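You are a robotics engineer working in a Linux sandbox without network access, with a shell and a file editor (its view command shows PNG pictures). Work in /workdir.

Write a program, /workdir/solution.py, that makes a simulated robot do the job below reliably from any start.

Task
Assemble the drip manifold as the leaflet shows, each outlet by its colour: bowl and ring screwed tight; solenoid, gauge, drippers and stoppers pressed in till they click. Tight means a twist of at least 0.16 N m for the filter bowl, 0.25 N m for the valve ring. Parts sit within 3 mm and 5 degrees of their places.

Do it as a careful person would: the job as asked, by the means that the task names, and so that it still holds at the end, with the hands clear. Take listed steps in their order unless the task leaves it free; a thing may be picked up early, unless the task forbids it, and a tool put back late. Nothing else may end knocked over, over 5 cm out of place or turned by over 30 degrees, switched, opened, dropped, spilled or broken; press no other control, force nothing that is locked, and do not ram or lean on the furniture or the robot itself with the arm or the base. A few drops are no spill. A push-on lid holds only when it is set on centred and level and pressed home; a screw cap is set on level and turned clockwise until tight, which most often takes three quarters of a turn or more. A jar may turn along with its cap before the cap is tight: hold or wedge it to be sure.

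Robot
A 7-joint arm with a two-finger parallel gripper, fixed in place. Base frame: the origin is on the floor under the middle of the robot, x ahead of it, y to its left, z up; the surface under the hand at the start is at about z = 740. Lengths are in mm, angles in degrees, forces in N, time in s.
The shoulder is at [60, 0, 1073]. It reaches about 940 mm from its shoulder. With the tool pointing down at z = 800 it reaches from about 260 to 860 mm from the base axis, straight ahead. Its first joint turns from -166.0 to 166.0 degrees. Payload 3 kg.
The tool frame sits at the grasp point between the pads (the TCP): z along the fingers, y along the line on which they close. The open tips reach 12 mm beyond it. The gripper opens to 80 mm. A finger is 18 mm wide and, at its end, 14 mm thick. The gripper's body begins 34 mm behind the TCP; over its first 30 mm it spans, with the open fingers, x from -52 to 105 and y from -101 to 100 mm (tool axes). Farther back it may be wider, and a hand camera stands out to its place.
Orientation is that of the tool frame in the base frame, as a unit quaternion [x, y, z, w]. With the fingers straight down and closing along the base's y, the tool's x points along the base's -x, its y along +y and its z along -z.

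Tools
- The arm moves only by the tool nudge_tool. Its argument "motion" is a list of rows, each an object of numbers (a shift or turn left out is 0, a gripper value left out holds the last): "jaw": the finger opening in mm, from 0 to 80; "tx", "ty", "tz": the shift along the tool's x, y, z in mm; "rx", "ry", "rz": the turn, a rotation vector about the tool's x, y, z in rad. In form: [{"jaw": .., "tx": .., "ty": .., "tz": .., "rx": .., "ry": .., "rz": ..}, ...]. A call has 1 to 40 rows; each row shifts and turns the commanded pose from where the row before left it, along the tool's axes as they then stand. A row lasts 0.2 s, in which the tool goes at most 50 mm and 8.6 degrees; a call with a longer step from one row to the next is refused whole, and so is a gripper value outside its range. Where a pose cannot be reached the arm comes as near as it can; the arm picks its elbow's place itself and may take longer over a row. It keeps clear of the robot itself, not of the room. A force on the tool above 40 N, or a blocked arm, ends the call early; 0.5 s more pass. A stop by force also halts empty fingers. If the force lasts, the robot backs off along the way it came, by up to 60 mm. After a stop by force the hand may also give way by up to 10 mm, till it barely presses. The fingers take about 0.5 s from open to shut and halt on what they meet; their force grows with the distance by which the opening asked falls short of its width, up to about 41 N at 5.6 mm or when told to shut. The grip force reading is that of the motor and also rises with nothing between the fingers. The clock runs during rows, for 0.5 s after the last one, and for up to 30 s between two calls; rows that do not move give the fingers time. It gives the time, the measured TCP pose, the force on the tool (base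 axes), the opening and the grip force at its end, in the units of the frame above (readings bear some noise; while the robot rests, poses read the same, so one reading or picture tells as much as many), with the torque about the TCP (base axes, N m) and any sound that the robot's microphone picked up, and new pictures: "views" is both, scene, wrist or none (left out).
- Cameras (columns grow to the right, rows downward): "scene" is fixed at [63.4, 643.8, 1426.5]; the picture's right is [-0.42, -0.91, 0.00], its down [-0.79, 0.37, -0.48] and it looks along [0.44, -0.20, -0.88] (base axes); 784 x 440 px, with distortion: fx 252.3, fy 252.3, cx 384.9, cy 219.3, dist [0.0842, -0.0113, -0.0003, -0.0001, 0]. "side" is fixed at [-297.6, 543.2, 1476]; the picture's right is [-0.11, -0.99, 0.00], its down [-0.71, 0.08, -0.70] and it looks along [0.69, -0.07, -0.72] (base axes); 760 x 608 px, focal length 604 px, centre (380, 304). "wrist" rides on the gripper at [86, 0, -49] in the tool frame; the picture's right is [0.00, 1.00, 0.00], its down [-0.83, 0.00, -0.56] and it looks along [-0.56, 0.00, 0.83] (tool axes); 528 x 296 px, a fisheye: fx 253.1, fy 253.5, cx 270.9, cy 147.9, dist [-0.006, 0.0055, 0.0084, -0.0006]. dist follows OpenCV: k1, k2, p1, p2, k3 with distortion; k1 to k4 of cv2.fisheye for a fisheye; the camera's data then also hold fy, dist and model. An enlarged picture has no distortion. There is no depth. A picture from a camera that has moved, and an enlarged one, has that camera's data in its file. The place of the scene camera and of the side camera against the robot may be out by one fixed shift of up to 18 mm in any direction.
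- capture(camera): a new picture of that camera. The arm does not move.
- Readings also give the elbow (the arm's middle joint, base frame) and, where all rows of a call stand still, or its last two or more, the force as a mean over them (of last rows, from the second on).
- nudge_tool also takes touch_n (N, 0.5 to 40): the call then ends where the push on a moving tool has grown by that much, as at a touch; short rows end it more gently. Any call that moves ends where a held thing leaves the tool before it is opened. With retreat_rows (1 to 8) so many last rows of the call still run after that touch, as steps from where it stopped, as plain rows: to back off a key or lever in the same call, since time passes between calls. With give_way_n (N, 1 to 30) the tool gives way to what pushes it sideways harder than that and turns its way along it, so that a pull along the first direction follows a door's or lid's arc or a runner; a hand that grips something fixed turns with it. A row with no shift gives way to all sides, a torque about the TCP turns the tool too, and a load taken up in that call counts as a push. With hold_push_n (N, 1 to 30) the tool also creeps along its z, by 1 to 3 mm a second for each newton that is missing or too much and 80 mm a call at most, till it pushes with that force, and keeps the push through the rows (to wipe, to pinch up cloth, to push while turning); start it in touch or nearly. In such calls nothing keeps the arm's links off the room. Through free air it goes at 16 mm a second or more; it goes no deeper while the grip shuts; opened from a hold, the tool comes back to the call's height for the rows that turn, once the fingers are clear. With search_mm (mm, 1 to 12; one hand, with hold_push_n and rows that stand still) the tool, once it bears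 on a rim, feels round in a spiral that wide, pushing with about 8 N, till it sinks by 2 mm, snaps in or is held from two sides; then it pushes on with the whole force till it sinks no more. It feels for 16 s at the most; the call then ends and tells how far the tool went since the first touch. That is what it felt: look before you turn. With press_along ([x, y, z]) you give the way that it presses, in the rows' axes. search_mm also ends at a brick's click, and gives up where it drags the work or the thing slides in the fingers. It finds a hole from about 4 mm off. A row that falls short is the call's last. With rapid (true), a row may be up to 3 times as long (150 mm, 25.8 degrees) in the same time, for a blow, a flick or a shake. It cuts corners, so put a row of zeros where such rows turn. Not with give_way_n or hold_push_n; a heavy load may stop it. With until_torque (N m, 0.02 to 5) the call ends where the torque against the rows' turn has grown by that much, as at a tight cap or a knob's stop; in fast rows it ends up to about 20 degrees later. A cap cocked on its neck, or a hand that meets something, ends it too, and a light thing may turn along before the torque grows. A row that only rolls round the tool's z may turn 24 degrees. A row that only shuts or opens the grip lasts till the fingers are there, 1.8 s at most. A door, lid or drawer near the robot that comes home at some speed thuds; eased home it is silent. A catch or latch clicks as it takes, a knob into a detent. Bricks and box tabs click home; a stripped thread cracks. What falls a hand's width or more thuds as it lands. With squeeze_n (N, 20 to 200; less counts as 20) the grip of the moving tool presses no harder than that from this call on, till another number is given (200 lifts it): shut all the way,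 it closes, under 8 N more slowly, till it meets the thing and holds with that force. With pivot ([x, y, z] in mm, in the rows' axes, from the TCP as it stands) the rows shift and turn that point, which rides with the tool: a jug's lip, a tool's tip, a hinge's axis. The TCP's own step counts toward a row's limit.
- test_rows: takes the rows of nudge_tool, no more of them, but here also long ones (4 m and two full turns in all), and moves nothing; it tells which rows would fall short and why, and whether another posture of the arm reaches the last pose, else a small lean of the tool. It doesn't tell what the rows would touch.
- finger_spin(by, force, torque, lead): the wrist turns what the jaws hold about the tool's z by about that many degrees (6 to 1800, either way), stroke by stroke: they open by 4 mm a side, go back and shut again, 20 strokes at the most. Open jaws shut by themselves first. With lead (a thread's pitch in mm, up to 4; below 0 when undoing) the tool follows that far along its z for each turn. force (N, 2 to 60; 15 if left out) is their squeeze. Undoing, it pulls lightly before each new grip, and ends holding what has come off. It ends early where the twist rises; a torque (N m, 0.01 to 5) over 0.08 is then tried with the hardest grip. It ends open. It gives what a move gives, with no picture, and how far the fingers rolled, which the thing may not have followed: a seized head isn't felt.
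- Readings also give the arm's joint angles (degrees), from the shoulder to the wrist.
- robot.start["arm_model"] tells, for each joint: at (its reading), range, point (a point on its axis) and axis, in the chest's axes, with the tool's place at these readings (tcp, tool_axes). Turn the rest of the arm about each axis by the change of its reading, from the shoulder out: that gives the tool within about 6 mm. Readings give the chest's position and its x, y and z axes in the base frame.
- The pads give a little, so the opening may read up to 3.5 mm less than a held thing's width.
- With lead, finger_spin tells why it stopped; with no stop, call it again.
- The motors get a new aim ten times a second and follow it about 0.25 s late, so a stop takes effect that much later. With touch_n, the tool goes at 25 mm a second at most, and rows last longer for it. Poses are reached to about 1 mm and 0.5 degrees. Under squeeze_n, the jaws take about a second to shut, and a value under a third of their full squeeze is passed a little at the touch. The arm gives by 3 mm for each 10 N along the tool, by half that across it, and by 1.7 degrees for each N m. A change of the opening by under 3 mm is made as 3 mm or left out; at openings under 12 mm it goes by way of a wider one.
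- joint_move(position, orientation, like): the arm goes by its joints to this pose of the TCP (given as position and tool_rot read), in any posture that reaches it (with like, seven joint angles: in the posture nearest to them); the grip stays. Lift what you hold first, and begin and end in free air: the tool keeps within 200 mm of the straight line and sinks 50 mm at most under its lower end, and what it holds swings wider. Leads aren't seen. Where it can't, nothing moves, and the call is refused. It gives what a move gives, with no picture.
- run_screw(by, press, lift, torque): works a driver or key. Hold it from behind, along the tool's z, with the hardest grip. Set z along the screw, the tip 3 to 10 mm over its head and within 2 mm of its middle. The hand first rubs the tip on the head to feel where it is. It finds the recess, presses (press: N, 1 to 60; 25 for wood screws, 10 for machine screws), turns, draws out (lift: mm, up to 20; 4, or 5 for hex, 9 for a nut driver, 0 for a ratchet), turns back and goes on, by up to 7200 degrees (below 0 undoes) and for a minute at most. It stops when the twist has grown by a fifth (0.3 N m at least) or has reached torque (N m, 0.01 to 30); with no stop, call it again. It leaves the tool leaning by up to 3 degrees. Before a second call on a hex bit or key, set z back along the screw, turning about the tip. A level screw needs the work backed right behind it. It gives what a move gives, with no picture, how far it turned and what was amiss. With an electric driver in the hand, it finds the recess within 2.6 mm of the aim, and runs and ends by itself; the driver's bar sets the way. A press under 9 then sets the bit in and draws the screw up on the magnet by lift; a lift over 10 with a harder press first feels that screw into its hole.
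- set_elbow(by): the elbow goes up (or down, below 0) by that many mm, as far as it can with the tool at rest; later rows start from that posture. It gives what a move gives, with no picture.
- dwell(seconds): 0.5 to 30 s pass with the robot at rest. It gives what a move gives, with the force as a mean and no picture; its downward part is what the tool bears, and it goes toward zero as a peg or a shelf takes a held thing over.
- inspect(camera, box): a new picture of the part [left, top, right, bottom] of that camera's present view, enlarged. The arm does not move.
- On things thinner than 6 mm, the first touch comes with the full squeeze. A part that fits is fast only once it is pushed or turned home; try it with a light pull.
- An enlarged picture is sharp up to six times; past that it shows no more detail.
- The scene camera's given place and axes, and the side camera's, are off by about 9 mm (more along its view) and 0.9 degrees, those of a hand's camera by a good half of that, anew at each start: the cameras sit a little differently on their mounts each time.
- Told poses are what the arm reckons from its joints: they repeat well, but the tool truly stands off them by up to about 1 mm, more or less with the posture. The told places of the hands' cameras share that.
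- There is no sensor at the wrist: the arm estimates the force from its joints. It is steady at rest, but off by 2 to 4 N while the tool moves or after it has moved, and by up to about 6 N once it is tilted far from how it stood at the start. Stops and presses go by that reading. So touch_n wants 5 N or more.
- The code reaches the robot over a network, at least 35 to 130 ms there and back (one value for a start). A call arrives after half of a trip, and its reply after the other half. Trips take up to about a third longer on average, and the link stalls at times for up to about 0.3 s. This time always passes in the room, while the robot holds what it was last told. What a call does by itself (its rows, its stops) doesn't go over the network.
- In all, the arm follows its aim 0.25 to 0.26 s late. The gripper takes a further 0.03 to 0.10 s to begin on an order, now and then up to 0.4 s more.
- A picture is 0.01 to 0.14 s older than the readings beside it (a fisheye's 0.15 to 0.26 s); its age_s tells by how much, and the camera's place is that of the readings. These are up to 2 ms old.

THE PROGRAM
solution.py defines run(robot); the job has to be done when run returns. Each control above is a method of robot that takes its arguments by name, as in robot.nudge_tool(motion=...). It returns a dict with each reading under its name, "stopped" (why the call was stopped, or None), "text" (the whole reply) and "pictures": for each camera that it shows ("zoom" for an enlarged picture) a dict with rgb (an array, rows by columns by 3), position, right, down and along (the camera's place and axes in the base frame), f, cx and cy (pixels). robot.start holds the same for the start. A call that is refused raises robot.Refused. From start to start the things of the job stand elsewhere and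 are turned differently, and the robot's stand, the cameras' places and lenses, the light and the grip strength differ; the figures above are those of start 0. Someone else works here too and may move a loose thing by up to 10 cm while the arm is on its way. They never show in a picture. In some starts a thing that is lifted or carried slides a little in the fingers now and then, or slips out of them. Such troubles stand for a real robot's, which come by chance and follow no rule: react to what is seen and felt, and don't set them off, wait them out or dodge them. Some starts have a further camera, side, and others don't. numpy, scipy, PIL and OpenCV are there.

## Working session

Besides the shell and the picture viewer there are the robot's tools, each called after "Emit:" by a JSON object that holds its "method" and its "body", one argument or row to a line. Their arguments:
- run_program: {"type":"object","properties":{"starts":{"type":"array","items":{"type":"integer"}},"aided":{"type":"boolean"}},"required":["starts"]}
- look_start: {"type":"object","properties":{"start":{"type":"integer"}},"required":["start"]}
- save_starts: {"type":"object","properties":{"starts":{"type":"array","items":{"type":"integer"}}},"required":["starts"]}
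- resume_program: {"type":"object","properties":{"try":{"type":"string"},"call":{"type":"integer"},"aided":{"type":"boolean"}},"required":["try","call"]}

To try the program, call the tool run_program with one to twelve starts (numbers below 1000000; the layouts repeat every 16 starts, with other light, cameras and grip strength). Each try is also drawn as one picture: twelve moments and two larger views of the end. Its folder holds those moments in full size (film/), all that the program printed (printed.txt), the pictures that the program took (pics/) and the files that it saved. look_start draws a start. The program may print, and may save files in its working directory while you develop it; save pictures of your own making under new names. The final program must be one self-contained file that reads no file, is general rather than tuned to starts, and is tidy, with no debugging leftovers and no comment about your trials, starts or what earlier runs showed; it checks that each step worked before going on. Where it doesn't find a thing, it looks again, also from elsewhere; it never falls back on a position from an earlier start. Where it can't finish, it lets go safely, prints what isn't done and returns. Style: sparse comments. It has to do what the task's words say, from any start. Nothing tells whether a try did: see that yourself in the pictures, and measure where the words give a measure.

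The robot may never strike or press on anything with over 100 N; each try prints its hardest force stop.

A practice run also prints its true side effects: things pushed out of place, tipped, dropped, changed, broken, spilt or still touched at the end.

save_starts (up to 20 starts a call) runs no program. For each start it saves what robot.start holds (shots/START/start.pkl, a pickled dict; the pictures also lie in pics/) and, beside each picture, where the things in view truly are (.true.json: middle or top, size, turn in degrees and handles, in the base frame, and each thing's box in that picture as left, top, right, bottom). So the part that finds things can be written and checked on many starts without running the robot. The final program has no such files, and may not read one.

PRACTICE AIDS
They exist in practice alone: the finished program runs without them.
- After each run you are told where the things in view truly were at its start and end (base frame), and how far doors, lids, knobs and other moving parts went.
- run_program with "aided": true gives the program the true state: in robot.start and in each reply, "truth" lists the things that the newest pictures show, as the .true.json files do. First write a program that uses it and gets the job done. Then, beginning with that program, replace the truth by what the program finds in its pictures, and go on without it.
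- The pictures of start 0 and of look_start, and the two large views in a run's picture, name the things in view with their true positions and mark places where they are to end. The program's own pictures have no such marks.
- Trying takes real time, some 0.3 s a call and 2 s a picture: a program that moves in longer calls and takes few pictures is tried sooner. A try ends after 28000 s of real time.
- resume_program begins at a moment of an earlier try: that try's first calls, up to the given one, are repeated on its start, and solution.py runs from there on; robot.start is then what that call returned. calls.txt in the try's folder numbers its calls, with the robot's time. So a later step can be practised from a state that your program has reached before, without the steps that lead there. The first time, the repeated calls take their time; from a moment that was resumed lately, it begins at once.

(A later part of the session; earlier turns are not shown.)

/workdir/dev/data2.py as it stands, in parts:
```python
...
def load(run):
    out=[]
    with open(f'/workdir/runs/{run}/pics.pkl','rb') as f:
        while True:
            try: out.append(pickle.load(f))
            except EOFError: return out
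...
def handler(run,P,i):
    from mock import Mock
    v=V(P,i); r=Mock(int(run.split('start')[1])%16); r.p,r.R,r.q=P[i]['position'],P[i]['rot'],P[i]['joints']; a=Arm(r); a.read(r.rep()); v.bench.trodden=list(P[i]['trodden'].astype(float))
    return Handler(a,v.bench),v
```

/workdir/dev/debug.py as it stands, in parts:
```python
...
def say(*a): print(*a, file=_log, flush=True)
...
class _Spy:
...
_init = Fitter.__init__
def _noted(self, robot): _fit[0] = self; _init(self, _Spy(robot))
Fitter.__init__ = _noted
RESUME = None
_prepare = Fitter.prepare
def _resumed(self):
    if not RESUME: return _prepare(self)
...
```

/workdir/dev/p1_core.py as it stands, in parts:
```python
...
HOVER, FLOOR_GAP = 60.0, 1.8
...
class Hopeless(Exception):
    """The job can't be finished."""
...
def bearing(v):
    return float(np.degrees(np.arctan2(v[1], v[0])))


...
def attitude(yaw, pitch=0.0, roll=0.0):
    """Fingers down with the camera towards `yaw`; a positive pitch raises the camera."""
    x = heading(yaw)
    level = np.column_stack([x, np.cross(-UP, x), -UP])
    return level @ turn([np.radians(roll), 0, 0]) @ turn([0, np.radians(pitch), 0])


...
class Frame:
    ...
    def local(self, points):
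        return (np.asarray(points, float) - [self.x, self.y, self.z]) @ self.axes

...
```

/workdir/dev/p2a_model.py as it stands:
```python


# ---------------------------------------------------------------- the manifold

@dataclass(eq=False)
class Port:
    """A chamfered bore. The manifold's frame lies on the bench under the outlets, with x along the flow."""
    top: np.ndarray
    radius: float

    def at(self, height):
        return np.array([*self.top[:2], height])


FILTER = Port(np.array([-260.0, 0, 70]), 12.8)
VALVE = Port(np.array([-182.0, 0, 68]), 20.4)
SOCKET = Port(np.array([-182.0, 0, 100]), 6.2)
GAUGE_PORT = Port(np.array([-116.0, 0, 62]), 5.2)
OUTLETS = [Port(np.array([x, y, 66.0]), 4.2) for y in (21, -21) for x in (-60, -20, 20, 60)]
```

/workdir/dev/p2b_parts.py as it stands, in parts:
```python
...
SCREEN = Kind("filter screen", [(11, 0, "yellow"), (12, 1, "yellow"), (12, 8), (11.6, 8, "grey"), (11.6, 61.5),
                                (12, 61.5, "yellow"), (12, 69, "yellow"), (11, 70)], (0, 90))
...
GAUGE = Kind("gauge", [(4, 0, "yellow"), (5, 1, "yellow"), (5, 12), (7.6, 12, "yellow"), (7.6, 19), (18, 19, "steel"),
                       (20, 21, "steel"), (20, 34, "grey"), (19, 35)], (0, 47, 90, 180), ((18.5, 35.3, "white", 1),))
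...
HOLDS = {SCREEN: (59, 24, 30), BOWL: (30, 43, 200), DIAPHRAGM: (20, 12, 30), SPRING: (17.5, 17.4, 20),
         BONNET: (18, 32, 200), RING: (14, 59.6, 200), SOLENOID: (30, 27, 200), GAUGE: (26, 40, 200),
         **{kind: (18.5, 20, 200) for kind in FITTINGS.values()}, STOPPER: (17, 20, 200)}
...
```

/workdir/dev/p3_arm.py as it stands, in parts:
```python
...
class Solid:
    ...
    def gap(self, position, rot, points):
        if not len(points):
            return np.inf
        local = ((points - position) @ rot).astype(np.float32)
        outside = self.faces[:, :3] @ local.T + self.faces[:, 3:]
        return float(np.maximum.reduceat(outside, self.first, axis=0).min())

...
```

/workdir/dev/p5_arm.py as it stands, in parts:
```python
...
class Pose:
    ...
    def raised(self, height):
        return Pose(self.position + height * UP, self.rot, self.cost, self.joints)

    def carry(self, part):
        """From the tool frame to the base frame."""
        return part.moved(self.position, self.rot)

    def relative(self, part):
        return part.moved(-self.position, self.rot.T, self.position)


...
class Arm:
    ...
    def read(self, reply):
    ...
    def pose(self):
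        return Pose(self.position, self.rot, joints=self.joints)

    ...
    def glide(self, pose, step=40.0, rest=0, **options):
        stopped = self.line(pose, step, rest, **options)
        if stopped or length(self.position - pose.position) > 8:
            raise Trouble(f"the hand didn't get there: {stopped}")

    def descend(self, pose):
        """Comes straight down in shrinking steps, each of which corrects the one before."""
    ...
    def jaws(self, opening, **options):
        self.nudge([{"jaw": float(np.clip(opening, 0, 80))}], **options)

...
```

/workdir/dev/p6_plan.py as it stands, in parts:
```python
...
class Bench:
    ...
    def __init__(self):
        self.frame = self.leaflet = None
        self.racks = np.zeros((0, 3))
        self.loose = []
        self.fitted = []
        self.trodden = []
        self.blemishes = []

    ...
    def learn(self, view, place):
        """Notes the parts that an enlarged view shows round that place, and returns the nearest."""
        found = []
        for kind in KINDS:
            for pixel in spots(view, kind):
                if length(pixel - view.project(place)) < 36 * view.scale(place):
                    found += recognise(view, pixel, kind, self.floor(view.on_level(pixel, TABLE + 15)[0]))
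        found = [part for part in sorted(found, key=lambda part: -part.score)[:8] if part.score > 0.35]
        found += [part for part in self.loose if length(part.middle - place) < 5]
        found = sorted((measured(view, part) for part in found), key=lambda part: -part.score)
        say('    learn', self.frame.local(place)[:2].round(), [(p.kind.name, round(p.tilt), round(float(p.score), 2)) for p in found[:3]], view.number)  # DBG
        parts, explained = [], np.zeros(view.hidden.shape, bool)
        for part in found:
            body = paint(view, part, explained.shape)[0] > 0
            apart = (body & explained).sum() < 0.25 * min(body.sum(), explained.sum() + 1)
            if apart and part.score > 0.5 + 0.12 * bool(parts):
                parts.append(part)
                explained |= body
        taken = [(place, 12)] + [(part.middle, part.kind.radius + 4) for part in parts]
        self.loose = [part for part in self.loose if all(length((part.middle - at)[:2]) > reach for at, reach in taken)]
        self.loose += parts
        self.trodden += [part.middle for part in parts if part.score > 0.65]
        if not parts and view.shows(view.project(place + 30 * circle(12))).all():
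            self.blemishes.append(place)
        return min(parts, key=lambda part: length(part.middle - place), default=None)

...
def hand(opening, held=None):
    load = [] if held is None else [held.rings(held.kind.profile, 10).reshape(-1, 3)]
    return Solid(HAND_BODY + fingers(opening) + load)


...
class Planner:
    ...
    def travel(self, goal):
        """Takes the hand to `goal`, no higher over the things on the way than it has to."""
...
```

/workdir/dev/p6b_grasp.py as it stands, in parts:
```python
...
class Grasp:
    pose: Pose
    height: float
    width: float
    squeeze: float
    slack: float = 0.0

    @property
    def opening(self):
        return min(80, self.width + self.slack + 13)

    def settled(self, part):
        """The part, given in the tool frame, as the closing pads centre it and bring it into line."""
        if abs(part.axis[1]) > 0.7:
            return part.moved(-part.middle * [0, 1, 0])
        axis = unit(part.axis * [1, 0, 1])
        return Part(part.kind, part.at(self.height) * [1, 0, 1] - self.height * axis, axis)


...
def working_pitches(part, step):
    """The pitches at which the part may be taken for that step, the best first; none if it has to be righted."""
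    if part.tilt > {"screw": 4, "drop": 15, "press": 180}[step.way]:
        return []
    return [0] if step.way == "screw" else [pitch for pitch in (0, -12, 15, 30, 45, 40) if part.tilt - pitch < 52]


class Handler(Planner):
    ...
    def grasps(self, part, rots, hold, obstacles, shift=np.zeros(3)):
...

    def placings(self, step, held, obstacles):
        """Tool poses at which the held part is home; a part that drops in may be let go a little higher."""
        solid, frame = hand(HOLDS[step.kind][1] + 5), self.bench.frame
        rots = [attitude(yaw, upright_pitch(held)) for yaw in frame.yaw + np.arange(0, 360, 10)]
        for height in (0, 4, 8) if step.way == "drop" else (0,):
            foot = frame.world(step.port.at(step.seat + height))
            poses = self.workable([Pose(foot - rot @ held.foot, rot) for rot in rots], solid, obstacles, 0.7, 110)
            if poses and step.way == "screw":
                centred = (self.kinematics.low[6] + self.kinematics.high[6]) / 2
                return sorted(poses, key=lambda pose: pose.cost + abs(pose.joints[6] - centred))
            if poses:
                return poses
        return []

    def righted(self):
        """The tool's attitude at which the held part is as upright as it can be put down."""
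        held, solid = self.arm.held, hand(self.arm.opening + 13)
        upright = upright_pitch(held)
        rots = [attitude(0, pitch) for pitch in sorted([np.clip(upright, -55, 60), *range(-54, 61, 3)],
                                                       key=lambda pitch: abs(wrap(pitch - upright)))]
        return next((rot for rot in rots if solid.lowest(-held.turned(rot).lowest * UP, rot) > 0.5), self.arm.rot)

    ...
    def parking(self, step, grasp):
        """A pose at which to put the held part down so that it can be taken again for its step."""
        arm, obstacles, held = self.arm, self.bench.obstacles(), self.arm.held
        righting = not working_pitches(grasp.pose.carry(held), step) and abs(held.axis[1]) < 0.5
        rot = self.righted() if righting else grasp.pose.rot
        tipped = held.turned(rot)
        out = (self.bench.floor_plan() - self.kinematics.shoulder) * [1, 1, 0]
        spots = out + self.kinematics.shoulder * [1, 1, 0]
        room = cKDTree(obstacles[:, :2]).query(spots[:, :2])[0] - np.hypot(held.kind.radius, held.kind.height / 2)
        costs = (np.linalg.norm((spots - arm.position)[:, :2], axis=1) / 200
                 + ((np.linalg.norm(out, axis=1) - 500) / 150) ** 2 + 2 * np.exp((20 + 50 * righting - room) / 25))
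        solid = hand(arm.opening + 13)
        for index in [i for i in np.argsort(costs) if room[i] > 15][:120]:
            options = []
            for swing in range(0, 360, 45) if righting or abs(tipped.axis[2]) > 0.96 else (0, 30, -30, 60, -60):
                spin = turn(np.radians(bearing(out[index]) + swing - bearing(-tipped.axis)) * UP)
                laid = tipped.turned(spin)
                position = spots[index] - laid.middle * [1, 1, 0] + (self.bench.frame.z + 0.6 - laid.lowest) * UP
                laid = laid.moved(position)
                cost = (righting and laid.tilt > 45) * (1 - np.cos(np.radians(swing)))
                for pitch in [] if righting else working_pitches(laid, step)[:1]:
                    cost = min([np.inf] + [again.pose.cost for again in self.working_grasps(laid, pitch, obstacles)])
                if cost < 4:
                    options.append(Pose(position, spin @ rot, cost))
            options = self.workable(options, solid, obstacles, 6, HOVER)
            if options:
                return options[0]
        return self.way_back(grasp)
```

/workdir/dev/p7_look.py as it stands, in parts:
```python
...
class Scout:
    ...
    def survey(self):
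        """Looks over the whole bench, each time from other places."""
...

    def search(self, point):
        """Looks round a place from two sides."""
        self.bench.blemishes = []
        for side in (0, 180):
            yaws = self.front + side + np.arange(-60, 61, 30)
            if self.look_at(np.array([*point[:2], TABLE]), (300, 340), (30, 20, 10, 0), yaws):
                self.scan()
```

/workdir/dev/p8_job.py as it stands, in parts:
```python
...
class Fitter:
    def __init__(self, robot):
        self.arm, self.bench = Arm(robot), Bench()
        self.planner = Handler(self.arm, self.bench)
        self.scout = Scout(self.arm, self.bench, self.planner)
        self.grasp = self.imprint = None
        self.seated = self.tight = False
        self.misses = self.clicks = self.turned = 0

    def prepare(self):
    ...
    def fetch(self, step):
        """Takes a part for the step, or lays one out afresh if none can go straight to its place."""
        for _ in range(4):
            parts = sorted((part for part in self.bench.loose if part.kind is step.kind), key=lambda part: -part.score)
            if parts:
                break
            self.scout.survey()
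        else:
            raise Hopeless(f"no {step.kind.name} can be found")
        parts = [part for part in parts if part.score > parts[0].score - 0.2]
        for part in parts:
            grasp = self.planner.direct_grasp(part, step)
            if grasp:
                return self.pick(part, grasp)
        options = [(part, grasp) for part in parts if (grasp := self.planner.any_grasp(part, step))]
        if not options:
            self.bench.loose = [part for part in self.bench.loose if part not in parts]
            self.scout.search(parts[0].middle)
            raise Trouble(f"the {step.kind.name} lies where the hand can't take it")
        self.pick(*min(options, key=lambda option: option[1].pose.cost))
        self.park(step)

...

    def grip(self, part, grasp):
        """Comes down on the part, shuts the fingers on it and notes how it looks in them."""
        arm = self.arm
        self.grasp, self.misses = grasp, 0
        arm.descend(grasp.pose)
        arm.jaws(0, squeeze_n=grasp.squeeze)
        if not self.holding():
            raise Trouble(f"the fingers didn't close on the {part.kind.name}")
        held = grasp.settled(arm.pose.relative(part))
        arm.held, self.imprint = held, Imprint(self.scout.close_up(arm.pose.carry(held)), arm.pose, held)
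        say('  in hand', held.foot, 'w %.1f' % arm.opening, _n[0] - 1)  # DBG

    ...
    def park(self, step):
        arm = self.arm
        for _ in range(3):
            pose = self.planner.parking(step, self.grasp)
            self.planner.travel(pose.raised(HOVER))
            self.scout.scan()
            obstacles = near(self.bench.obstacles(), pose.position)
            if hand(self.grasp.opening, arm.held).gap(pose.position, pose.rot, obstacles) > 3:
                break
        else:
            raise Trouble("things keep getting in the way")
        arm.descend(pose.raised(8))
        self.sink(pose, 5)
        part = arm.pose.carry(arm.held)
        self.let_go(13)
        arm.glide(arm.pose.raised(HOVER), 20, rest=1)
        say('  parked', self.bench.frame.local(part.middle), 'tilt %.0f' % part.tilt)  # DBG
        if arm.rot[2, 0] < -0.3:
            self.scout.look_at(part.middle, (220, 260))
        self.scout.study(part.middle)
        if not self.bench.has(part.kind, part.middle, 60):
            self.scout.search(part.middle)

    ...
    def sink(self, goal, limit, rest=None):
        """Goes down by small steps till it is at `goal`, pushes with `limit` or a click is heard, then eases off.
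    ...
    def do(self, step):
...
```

View /workdir/m0.png

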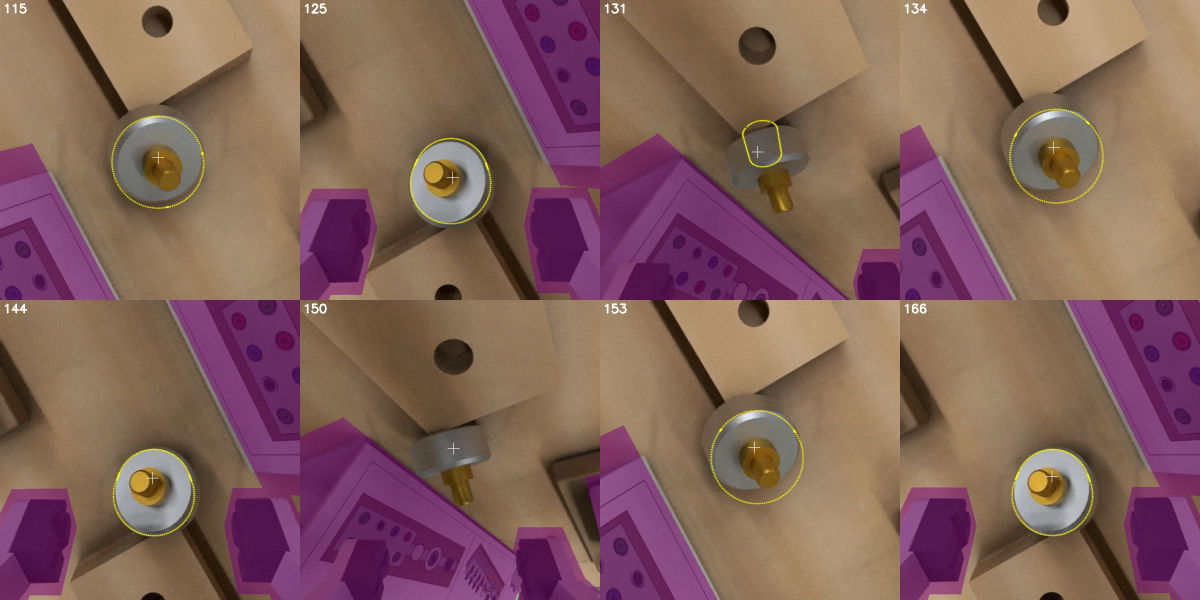

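```bash
cd /workdir/dev; export OMP_NUM_THREADS=1; cat > sub.py <<'E'
files={f:open(f).read() for f in "p1_core.py p2a_model.py p2b_parts.py p3_arm.py p4a_manifold.py p4b_parts.py p4c_bench.py p4d_track.py p5_arm.py p6_plan.py p6b_grasp.py p7_look.py p8_job.py dbg.py".split()}
def sub(a,b):
    hit=[f for f,s in files.items() if a in s]
    assert len(hit)==1 and files[hit[0]].count(a)==1,(a,hit)
    files[hit[0]]=files[hit[0]].replace(a,b)
def save():
    for f,s in files.items(): open(f,'w').write(s)
E
cat > ed2.py <<'E'
from sub import *
sub('''    slack: float = 0.0

''','''    slack: float = 0.0
    blind: bool = False

''')
sub('''    def placings(self, step, held, obstacles):''','''    def wide_grasp(self, part):
        """A pinch from above with room to spare, for a part whose pose can't be told."""
        obstacles, kind = self.bench.obstacles(part), part.kind
        width = 2 * kind.radius
        hold = (kind.height / 2 if kind is not SCREEN or part.tilt > 15 else HOLDS[kind][0]), 8, 30, width + 6, True
        slender = kind.height > 1.5 * width and part.tilt > 15
        rots = [(attitude(bearing(part.axis) + skew + back, pitch), abs(pitch) / 10 + slender * abs(skew) / 10)
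                for skew in range(-75, 91, 15) for back in (0, 180) for pitch in (0, 20, -20, 37)]
        shut = hand(width - 4)
        return next((grasp for grasp in self.grasps(part, rots, hold, obstacles)
                     if shut.gap(grasp.pose.position, grasp.pose.rot, obstacles) > 2), None)

    def placings(self, step, held, obstacles):''')
sub('''        righting = not working_pitches(grasp.pose.carry(held), step) and abs(held.axis[1]) < 0.5
        rot = self.righted() if righting else grasp.pose.rot
''','''        righting = grasp.blind or (not working_pitches(grasp.pose.carry(held), step) and abs(held.axis[1]) < 0.5)
        rot = self.righted() if righting and not grasp.blind else grasp.pose.rot
''')
sub('''        self.frame = self.leaflet = None
''','''        self.frame = self.leaflet = self.missed = None
''')
sub('''            if apart and part.score > 0.5 + 0.12 * bool(parts):''','''            if apart and part.score > (0.62 if parts else 0.38 if part.kind is self.missed else 0.5):''')
sub('''        self.misses = self.clicks = self.turned = 0
''','''        self.fumbles = self.misses = self.clicks = self.turned = 0
''')
sub('''        for _ in range(4):
            parts = sorted((part for part in self.bench.loose if part.kind is step.kind), key=lambda part: -part.score)
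            if parts:
                break
            self.scout.survey()
        else:
            raise Hopeless(f"no {step.kind.name} can be found")
        parts = [part for part in parts if part.score > parts[0].score - 0.2]
''','''        parts = self.scout.find(step.kind)
        self.fumbles += 1
        if (self.fumbles % 4 == 0 or parts[0].score < 0.5) and (grasp := self.planner.wide_grasp(parts[0])):
            self.pull_out(parts[0], grasp)
            return self.park(step)
''')
sub('''    def grip(self, part, grasp):''','''    def pull_out(self, part, grasp):
        """Lifts a part that seems to lean on something, so that it can be put down flat."""
        arm = self.arm
        say(' PULL OUT', part.kind.name, self.bench.frame.local(part.middle), 'tilt %.0f score %.2f' % (part.tilt, part.score))  # DBG
        arm.jaws(grasp.opening)
        self.planner.travel(grasp.pose.raised(HOVER))
        self.bench.loose.remove(part)
        self.grip(part, grasp)
        arm.glide(arm.pose.raised(HOVER), 20)

    def grip(self, part, grasp):''')
sub('''        held = grasp.settled(arm.pose.relative(part))
''','''        held, self.fumbles = grasp.settled(arm.pose.relative(part)), 0
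''')
sub('''        arm.descend(pose.raised(8))
        self.sink(pose, 5)
''','''        arm.descend(pose.raised(20 if self.grasp.slack else 8))
        self.sink(pose, 5)
''')
sub('''    def search(self, point):''','''    def find(self, kind):
        """The surest finds of that kind, the best first. The longer it is missed, the poorer a likeness will do."""
        for attempt in range(5):
            parts = sorted((part for part in self.bench.loose if part.kind is kind), key=lambda part: -part.score)
            if parts:
                self.bench.missed = None
                return [part for part in parts if part.score > parts[0].score - 0.2]
            self.bench.missed = kind if attempt > 1 else None
            self.survey()
        raise Hopeless(f"no {kind.name} can be found")

    def search(self, point):''')
sub('''def _noted(self, robot): _fit[0] = self; _init(self, _Spy(robot))''','''def _noted(self, robot):
    _fit[0] = self; spy = _Spy(robot)
    if RESUME: spy.start = _pickle.load(open(f'/workdir/shots/{RESUME[0].split("start")[1]}/start.pkl', 'rb'))
    _init(self, spy)
    if RESUME: self.arm.read(robot.start)''')
save()
E
python3 ed2.py && sh mk.sh; awk '$2>573 && $2<587{printf "%s %s %s | ",$1,$2,$4}' ../runs/023_start153/calls.txt; python3 - <<'E'
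from data2 import *
P=load('023_start153')
for i in (121,122): print(i,P[i]['time'],[(p[0],round(p[3],2)) for p in P[i]['loose'] if p[0]=='gauge'])
h,v=handler('023_start153',P,122)
part=[p for p in h.bench.loose if p.kind is GAUGE][0]; g=h.wide_grasp(part); print(h.bench.frame.local(g.pose.position),g.pose.rot.round(2),g.opening,g.pose.cost)
E
sed 's/^RESUME = None/RESUME = ("023_start153", 122, 2)/' debug.py > ../solution.py
```

```text
475 573.2 nudge_tool | 476 573.3 inspect | 477 575.0 nudge_tool | 478 576.2 nudge_tool | 479 577.2 nudge_tool | 480 578.8 nudge_tool | 481 580.9 joint_move | 482 581.6 nudge_tool | 483 581.7 capture | 484 581.9 inspect | 485 582.1 inspect | 486 582.3 inspect | 487 582.7 inspect | 488 585.0 joint_move | 489 585.8 nudge_tool | 490 585.8 capture | 491 585.9 inspect | 492 586.1 inspect | 493 586.3 inspect | 494 586.7 inspect | 121 585.8 [('gauge', np.float64(0.58))]
122 593.9 [('gauge', np.float64(0.58))]
[148.58  97.64  20.49] [[-0.18  0.98 -0.06]
 [ 0.92  0.19  0.34]
 [ 0.34  0.   -0.94]] 67.0 3.3776270398202803
```

Emit:
{"method": "save_starts", "body": {
  "starts": [153]
}}

```text
shots/153: start.pkl, pics/000_scene.true.json, pics/000_wrist.true.json, pics/000_side.true.json
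```

```bash
cd /workdir/dev; ls; grep -n "RESUME" ../solution.py | head; wc -l final.py; awk 'length>120' final.py | wc -l; sed -n 480,500p /workdir/runs/023_start153/calls.txt
```

```text
benches.pkl
cal0.py
cal1.py
cal6.npy
cal6b.npy
cal_32.pkl
cal_33.pkl
cal_34.pkl
cal_36.pkl
cal_37.pkl
cal_40.pkl
cal_43.pkl
cal_44.pkl
cal_45.pkl
cal_46.pkl
data.py
data2.py
dbg.py
debug.py
e1.py
e2.py
e3.py
e3lib.py
ed1.py
ed2.py
final.py
lib.py
log.txt
meas.py
mk.sh
mock.py
mont.py
o1.txt
o2.txt
old
old2
old3
p1_core.py
p2a_model.py
p2b_parts.py
p3_arm.py
p4a_manifold.py
p4a_old.py
p4b_parts.py
p4c_bench.py
p4d_track.py
p5_arm.py
p6_plan.py
p6b_grasp.py
p7_look.py
p8_job.py
ph1.py
ph2.py
s1.py
s2.py
sub.py
t1.py
t10.py
t11.py
t12.py
t13.py
t14.py
t15.py
t16.py
t17.py
t18.py
t19.py
t2.py
t20.py
t21.py
t22.py
t23.py
t24.py
t25.py
t26.py
t27.py
t3.py
t4.py
t5.py
t6.py
t7.py
t8.py
t9.py
v1.py
v2.py
v3.py
v4.py
xlib.py
2181:    if RESUME: spy.start = _pickle.load(open(f'/workdir/shots/{RESUME[0].split("start")[1]}/start.pkl', 'rb'))
2183:    if RESUME: self.arm.read(robot.start)
2185:RESUME = ("023_start153", 122, 2)
2188:    if not RESUME: return _prepare(self)
2189:    with open(f'/workdir/runs/{RESUME[0]}/pics.pkl', 'rb') as f:
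2190:        for _ in range(RESUME[1] + 1): p = _pickle.load(f)
2196:    return (FIRST_STEPS + [Step(FITTINGS[c], o, 55, 'press') for c, o in zip(colours, OUTLETS)])[len(b.fitted):][:RESUME[2]]
2110 final.py
0
480 578.8 s nudge_tool
481 580.9 s joint_move
482 581.6 s nudge_tool
483 581.7 s capture
484 581.9 s inspect
485 582.1 s inspect
486 582.3 s inspect
487 582.7 s inspect
488 585.0 s joint_move
489 585.8 s nudge_tool
490 585.8 s capture
491 585.9 s inspect
492 586.1 s inspect
493 586.3 s inspect
494 586.7 s inspect
495 588.7 s nudge_tool
496 593.2 s joint_move
497 593.9 s nudge_tool
498 594.0 s capture
499 594.1 s inspect
500 594.4 s inspect
```

Emit:
{"method": "resume_program", "body": {
  "try": "023_start153",
  "call": 494,
  "aided": true
}}

```text
start 153: the program ran to its end; ended at 803 s after 192 calls; force stops 0; side effects: none; picture: runs/025_start153/film.png
truly, at the start (base frame, mm): filter screen middle [309.0, 673.0, 775.0], turned 52.0 degrees; valve diaphragm middle [139.0, 756.0, 749.0], turned -38.0 degrees; diaphragm spring middle [-42.0, 797.0, 749.0], turned 36.0 degrees; valve bonnet middle [143.0, 471.0, 756.0], turned -107.0 degrees; filter bowl middle [42.0, 635.0, 763.0], turned -151.0 degrees; valve ring middle [103.0, 564.0, 749.0], turned 38.0 degrees; valve solenoid middle [631.0, 227.0, 753.0], turned -25.0 degrees; pressure gauge middle [570.0, 415.0, 758.0], turned 130.0 degrees; red dripper middle [424.0, 568.0, 750.0], turned -25.0 degrees; blue dripper middle [425.0, 165.0, 750.0], turned -94.0 degrees; black outlet stopper middle [706.0, 119.0, 752.0], turned 55.0 degrees; green dripper middle [478.0, 80.0, 750.0], turned -70.0 degrees; green dripper middle [407.0, 257.0, 750.0], turned -124.0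 degrees; red dripper middle [542.0, 80.0, 750.0], turned -169.0 degrees; blue dripper middle [293.0, 335.0, 750.0], turned 164.0 degrees; black outlet stopper middle [260.0, 376.0, 752.0], turned 20.0 degrees
truly, at the end (base frame, mm): filter screen middle [248.0, 605.0, 805.0], turned 76.0 degrees; valve diaphragm middle [303.0, 549.0, 810.0], turned -64.0 degrees; diaphragm spring middle [303.0, 548.0, 814.0], turned -1.0 degrees; valve bonnet middle [303.0, 549.0, 824.0], turned -108.0 degrees; filter bowl middle [248.0, 605.0, 826.0], turned -156.0 degrees; valve ring middle [302.0, 549.0, 807.0], turned 66.0 degrees; valve solenoid middle [303.0, 549.0, 855.0], turned 47.0 degrees; pressure gauge middle [349.0, 502.0, 808.0], turned 28.0 degrees; red dripper middle [424.0, 568.0, 750.0], turned -25.0 degrees; blue dripper middle [425.0, 165.0, 750.0], turned -94.0 degrees; black outlet stopper middle [706.0, 119.0, 752.0], turned 55.0 degrees; green dripper middle [403.0, 476.0, 813.0], turned -9.0 degrees; green dripper middle [407.0, 257.0, 750.0], turned -124.0 degrees; red dripper middle [542.0, 80.0, 750.0], turned -169.0 degrees; blue dripper middle [293.0, 335.0, 750.0], turned 164.0 degrees; black outlet stopper middle [260.0, 376.0, 752.0], turned 20.0 degrees
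```

```bash
cd /workdir/runs; ls; cat 025_start153/log.txt | cut -c1-220 | head -120; cat 025_start153/printed.txt | tail
```

```text
002_start6
003_start6
004_start6
005_start6
006_start16
006_start21
008_start6
009_start6
010_start6
011_start6
012_start6
013_start6
014_start6
015_start32
015_start33
015_start34
015_start36
015_start37
015_start40
015_start43
015_start44
015_start45
015_start46
016_start32
016_start33
016_start6
017_start48
017_start49
017_start50
017_start51
017_start52
017_start53
017_start55
017_start56
017_start57
017_start59
017_start60
017_start62
018_start66
018_start70
018_start74
018_start77
019_start66
019_start70
019_start77
019_start79
020_start128
020_start129
020_start130
020_start131
020_start132
020_start133
020_start134
020_start135
020_start136
020_start137
020_start141
020_start143
021_start128
022_start131
023_start138
023_start139
023_start140
023_start142
023_start144
023_start145
023_start146
023_start148
023_start151
023_start153
023_start157
023_start159
025_start153
== gauge t 586.7
 pick gauge [147.7  98.2  17.5] tilt 180 pitch 33 cost 29.4 t 586.7
    learn [32. 60.] [('black stopper', 90, 0.1), ('black stopper', 90, 0.07), ('black stopper', 0, 0.0)] 1
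    learn [20. 44.] [('black stopper', 90, 0.09), ('black stopper', 90, 0.02), ('black stopper', 0, 0.0)] 2
    learn [191. 101.] [] 3
    learn [148.  98.] [('gauge', 46, 0.56), ('gauge', 180, 0.54), ('gauge', 180, 0.52)] 4
  TROUBLE the gauge isn't where it was t 593.6
 pick gauge [154.7  99.8  14.9] tilt 46 pitch -20 cost 11.5 t 598.6
    learn [280. 158.] [] 6
    learn [164. -37.] [] 7
    learn [ 97. -19.] [] 8
    learn [107. 113.] [('gauge', 180, 0.5), ('gauge', 90, 0.41), ('spring', 90, 0.4)] 9
    learn [155. 100.] [('gauge', 180, 0.46), ('gauge', 90, 0.37), ('gauge', 0, 0.37)] 10
  TROUBLE the gauge isn't where it was t 606.9
 pick gauge [133.  101.   17.5] tilt 180 pitch 20 cost 32.5 t 612.0
    learn [382.  20.] [] 12
    learn [16. 45.] [('filter bowl', 89, 0.04), ('filter bowl', 90, 0.0), ('filter bowl', 0, 0.0)] 13
    learn [47. 57.] [] 14
    learn [133. 101.] [('gauge', 180, 0.48), ('gauge', 90, 0.45), ('gauge', 180, 0.17)] 15
    learn [209. -41.] [] 17
    learn [194. 101.] [] 18
    learn [149.  97.] [('gauge', 180, 0.56), ('gauge', 90, 0.46)] 19
    learn [47. 58.] [('black stopper', 90, 0.19), ('black stopper', 90, 0.14), ('black stopper', 0, 0.08)] 20
    learn [221. 102.] [] 22
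    learn [227. -41.] [] 23
    learn [28. 59.] [] 24
  TROUBLE the gauge isn't where it was t 624.8
 PULL OUT gauge [145.3  98.3  17.5] tilt 180 score 0.56
  in hand [ -6.4  -0.  -13.6] w 40.6 25
    learn [-566. -125.] [] 27
    learn [-323.   -8.] [('black stopper', 90, 0.03), ('black stopper', 90, 0.03)] 28
     sink 0.4 [0.1 0.3] [-1.  -0.5 -0.7] 
  parked [-426.1 -103.4   18.5] tilt 180
    learn [-426. -103.] [('gauge', 180, 0.88), ('gauge', 47, 0.52)] 29
 pick gauge [-436.3  -96.7   17.6] tilt 180 pitch 53 cost 24.3 t 667.5
    learn [-310. -275.] [('filter bowl', 90, 0.17), ('filter bowl', 90, 0.16), ('filter bowl', 0, -0.16)] 31
    learn [-658.   32.] [] 32
    learn [-436.  -97.] [('gauge', 180, 0.88), ('gauge', 180, 0.87), ('gauge', 46, 0.5)] 33
  seen [0.1 0.  0.2] 0.1
  in hand [16.4  0.  -9.3] w 38.8 34
     sink -0.1 [ 0.3 -0. ] [-0.7  0.5  0.2] 
  parked [-425.7 -103.5   20.7] tilt 91
    learn [-426. -103.] [('gauge', 90, 0.7), ('gauge', 47, 0.29), ('spring', 90, 0.19)] 36
 pick gauge [-421.5 -101.2   20. ] tilt 90 pitch 45 cost 0.7 t 702.6
    learn [-421. -101.] [('gauge', 90, 0.67), ('gauge', 90, 0.66), ('gauge', 180, 0.35)] 38
  seen [-1. -0. -0.] 1.6
  in hand [19.1 -0.  21.2] w 39.1 39
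  track [0.8 0.2 0. ] score 0.46/0.39 n377 40
  port [-1.1 -1.1  0.3] 106 3 41
  aim yaw 40 cost 1.0 lift 0 [  42.   36.    8.   99.   32.   77. -141.]
     sink 9.4 [ 0.3 -0.9] [ 1.  -4.4  5.3] 
     sink 9.4 [ 0.3 -0.9] [ 1.4 -5.2  7.8] 
     sink 1.7 [ 0.2 -1.1] [ 2.4 -7.1  0.8] 
     sink 1.3 [ 0.3 -1. ] [ 1.5 -8.6  4.5] 
     sink 1.1 [ 0.4 -1. ] [ 0.7 -9.6  7.7] 
     sink 1.0 [ 0.4 -1.1] [ 2.  -7.6  9.3] 
     sink 5.2 [ 0.4 -1.1] [ 1.  -7.5  7.2] 
     sink 5.0 [ 0.4 -1.1] [ 0.6 -8.2  9.4] 
     sink 4.7 [ 0.3 -1.1] [ 1.6 -8.2 11.4] 
     sink 3.8 [ 0.4 -0.8] [ 1.2 -5.1 11.1] snap
== green dripper t 751.0
 pick green dripper [ 277.8 -200.7   10. ] tilt 89 pitch 45 cost 1.8 t 751.0
    learn [ 278. -201.] [('green dripper', 90, 0.86), ('green dripper', 89, 0.86), ('green dripper', 90, 0.64)] 43
  seen [ 0.1 -0.3 -0. ] 0.4
  in hand [ 9.7  0.  19. ] w 18.7 44
  track [-0.4  0.8  0. ] score 0.34/0.32 n395 45
  port [ 0.  -0.1  0.2] 122 4 46
  aim yaw 40 cost 1.6 lift 0 [  37.   39.    8.   93.   28.   80. -143.]
     sink 1.3 [ 0.3 -0.3] [ 1.4 -4.8  4.7] 
     sink 1.3 [ 0.3 -0.3] [ 0.8 -5.5  7.1] 
     sink 1.2 [ 0.3 -0.3] [ 1.5 -6.2 11.7] 
     sink 5.3 [ 0.3 -0.3] [ 0.8 -5.5  7.2] 
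     sink 5.2 [ 0.4 -0.3] [ 0.5 -3.6  9.2] 
     sink 5.1 [ 0.4 -0.3] [ 0.9 -6.5 13.9] 
     sink 5.0 [ 0.4 -0.3] [ 0.6 -5.  16. ] 
     sink 4.3 [ 0.7 -0.4] [ 0.6 -5.6 17.5] snap
END t 802.8 pics 47 cpu 20 fitted 9
```

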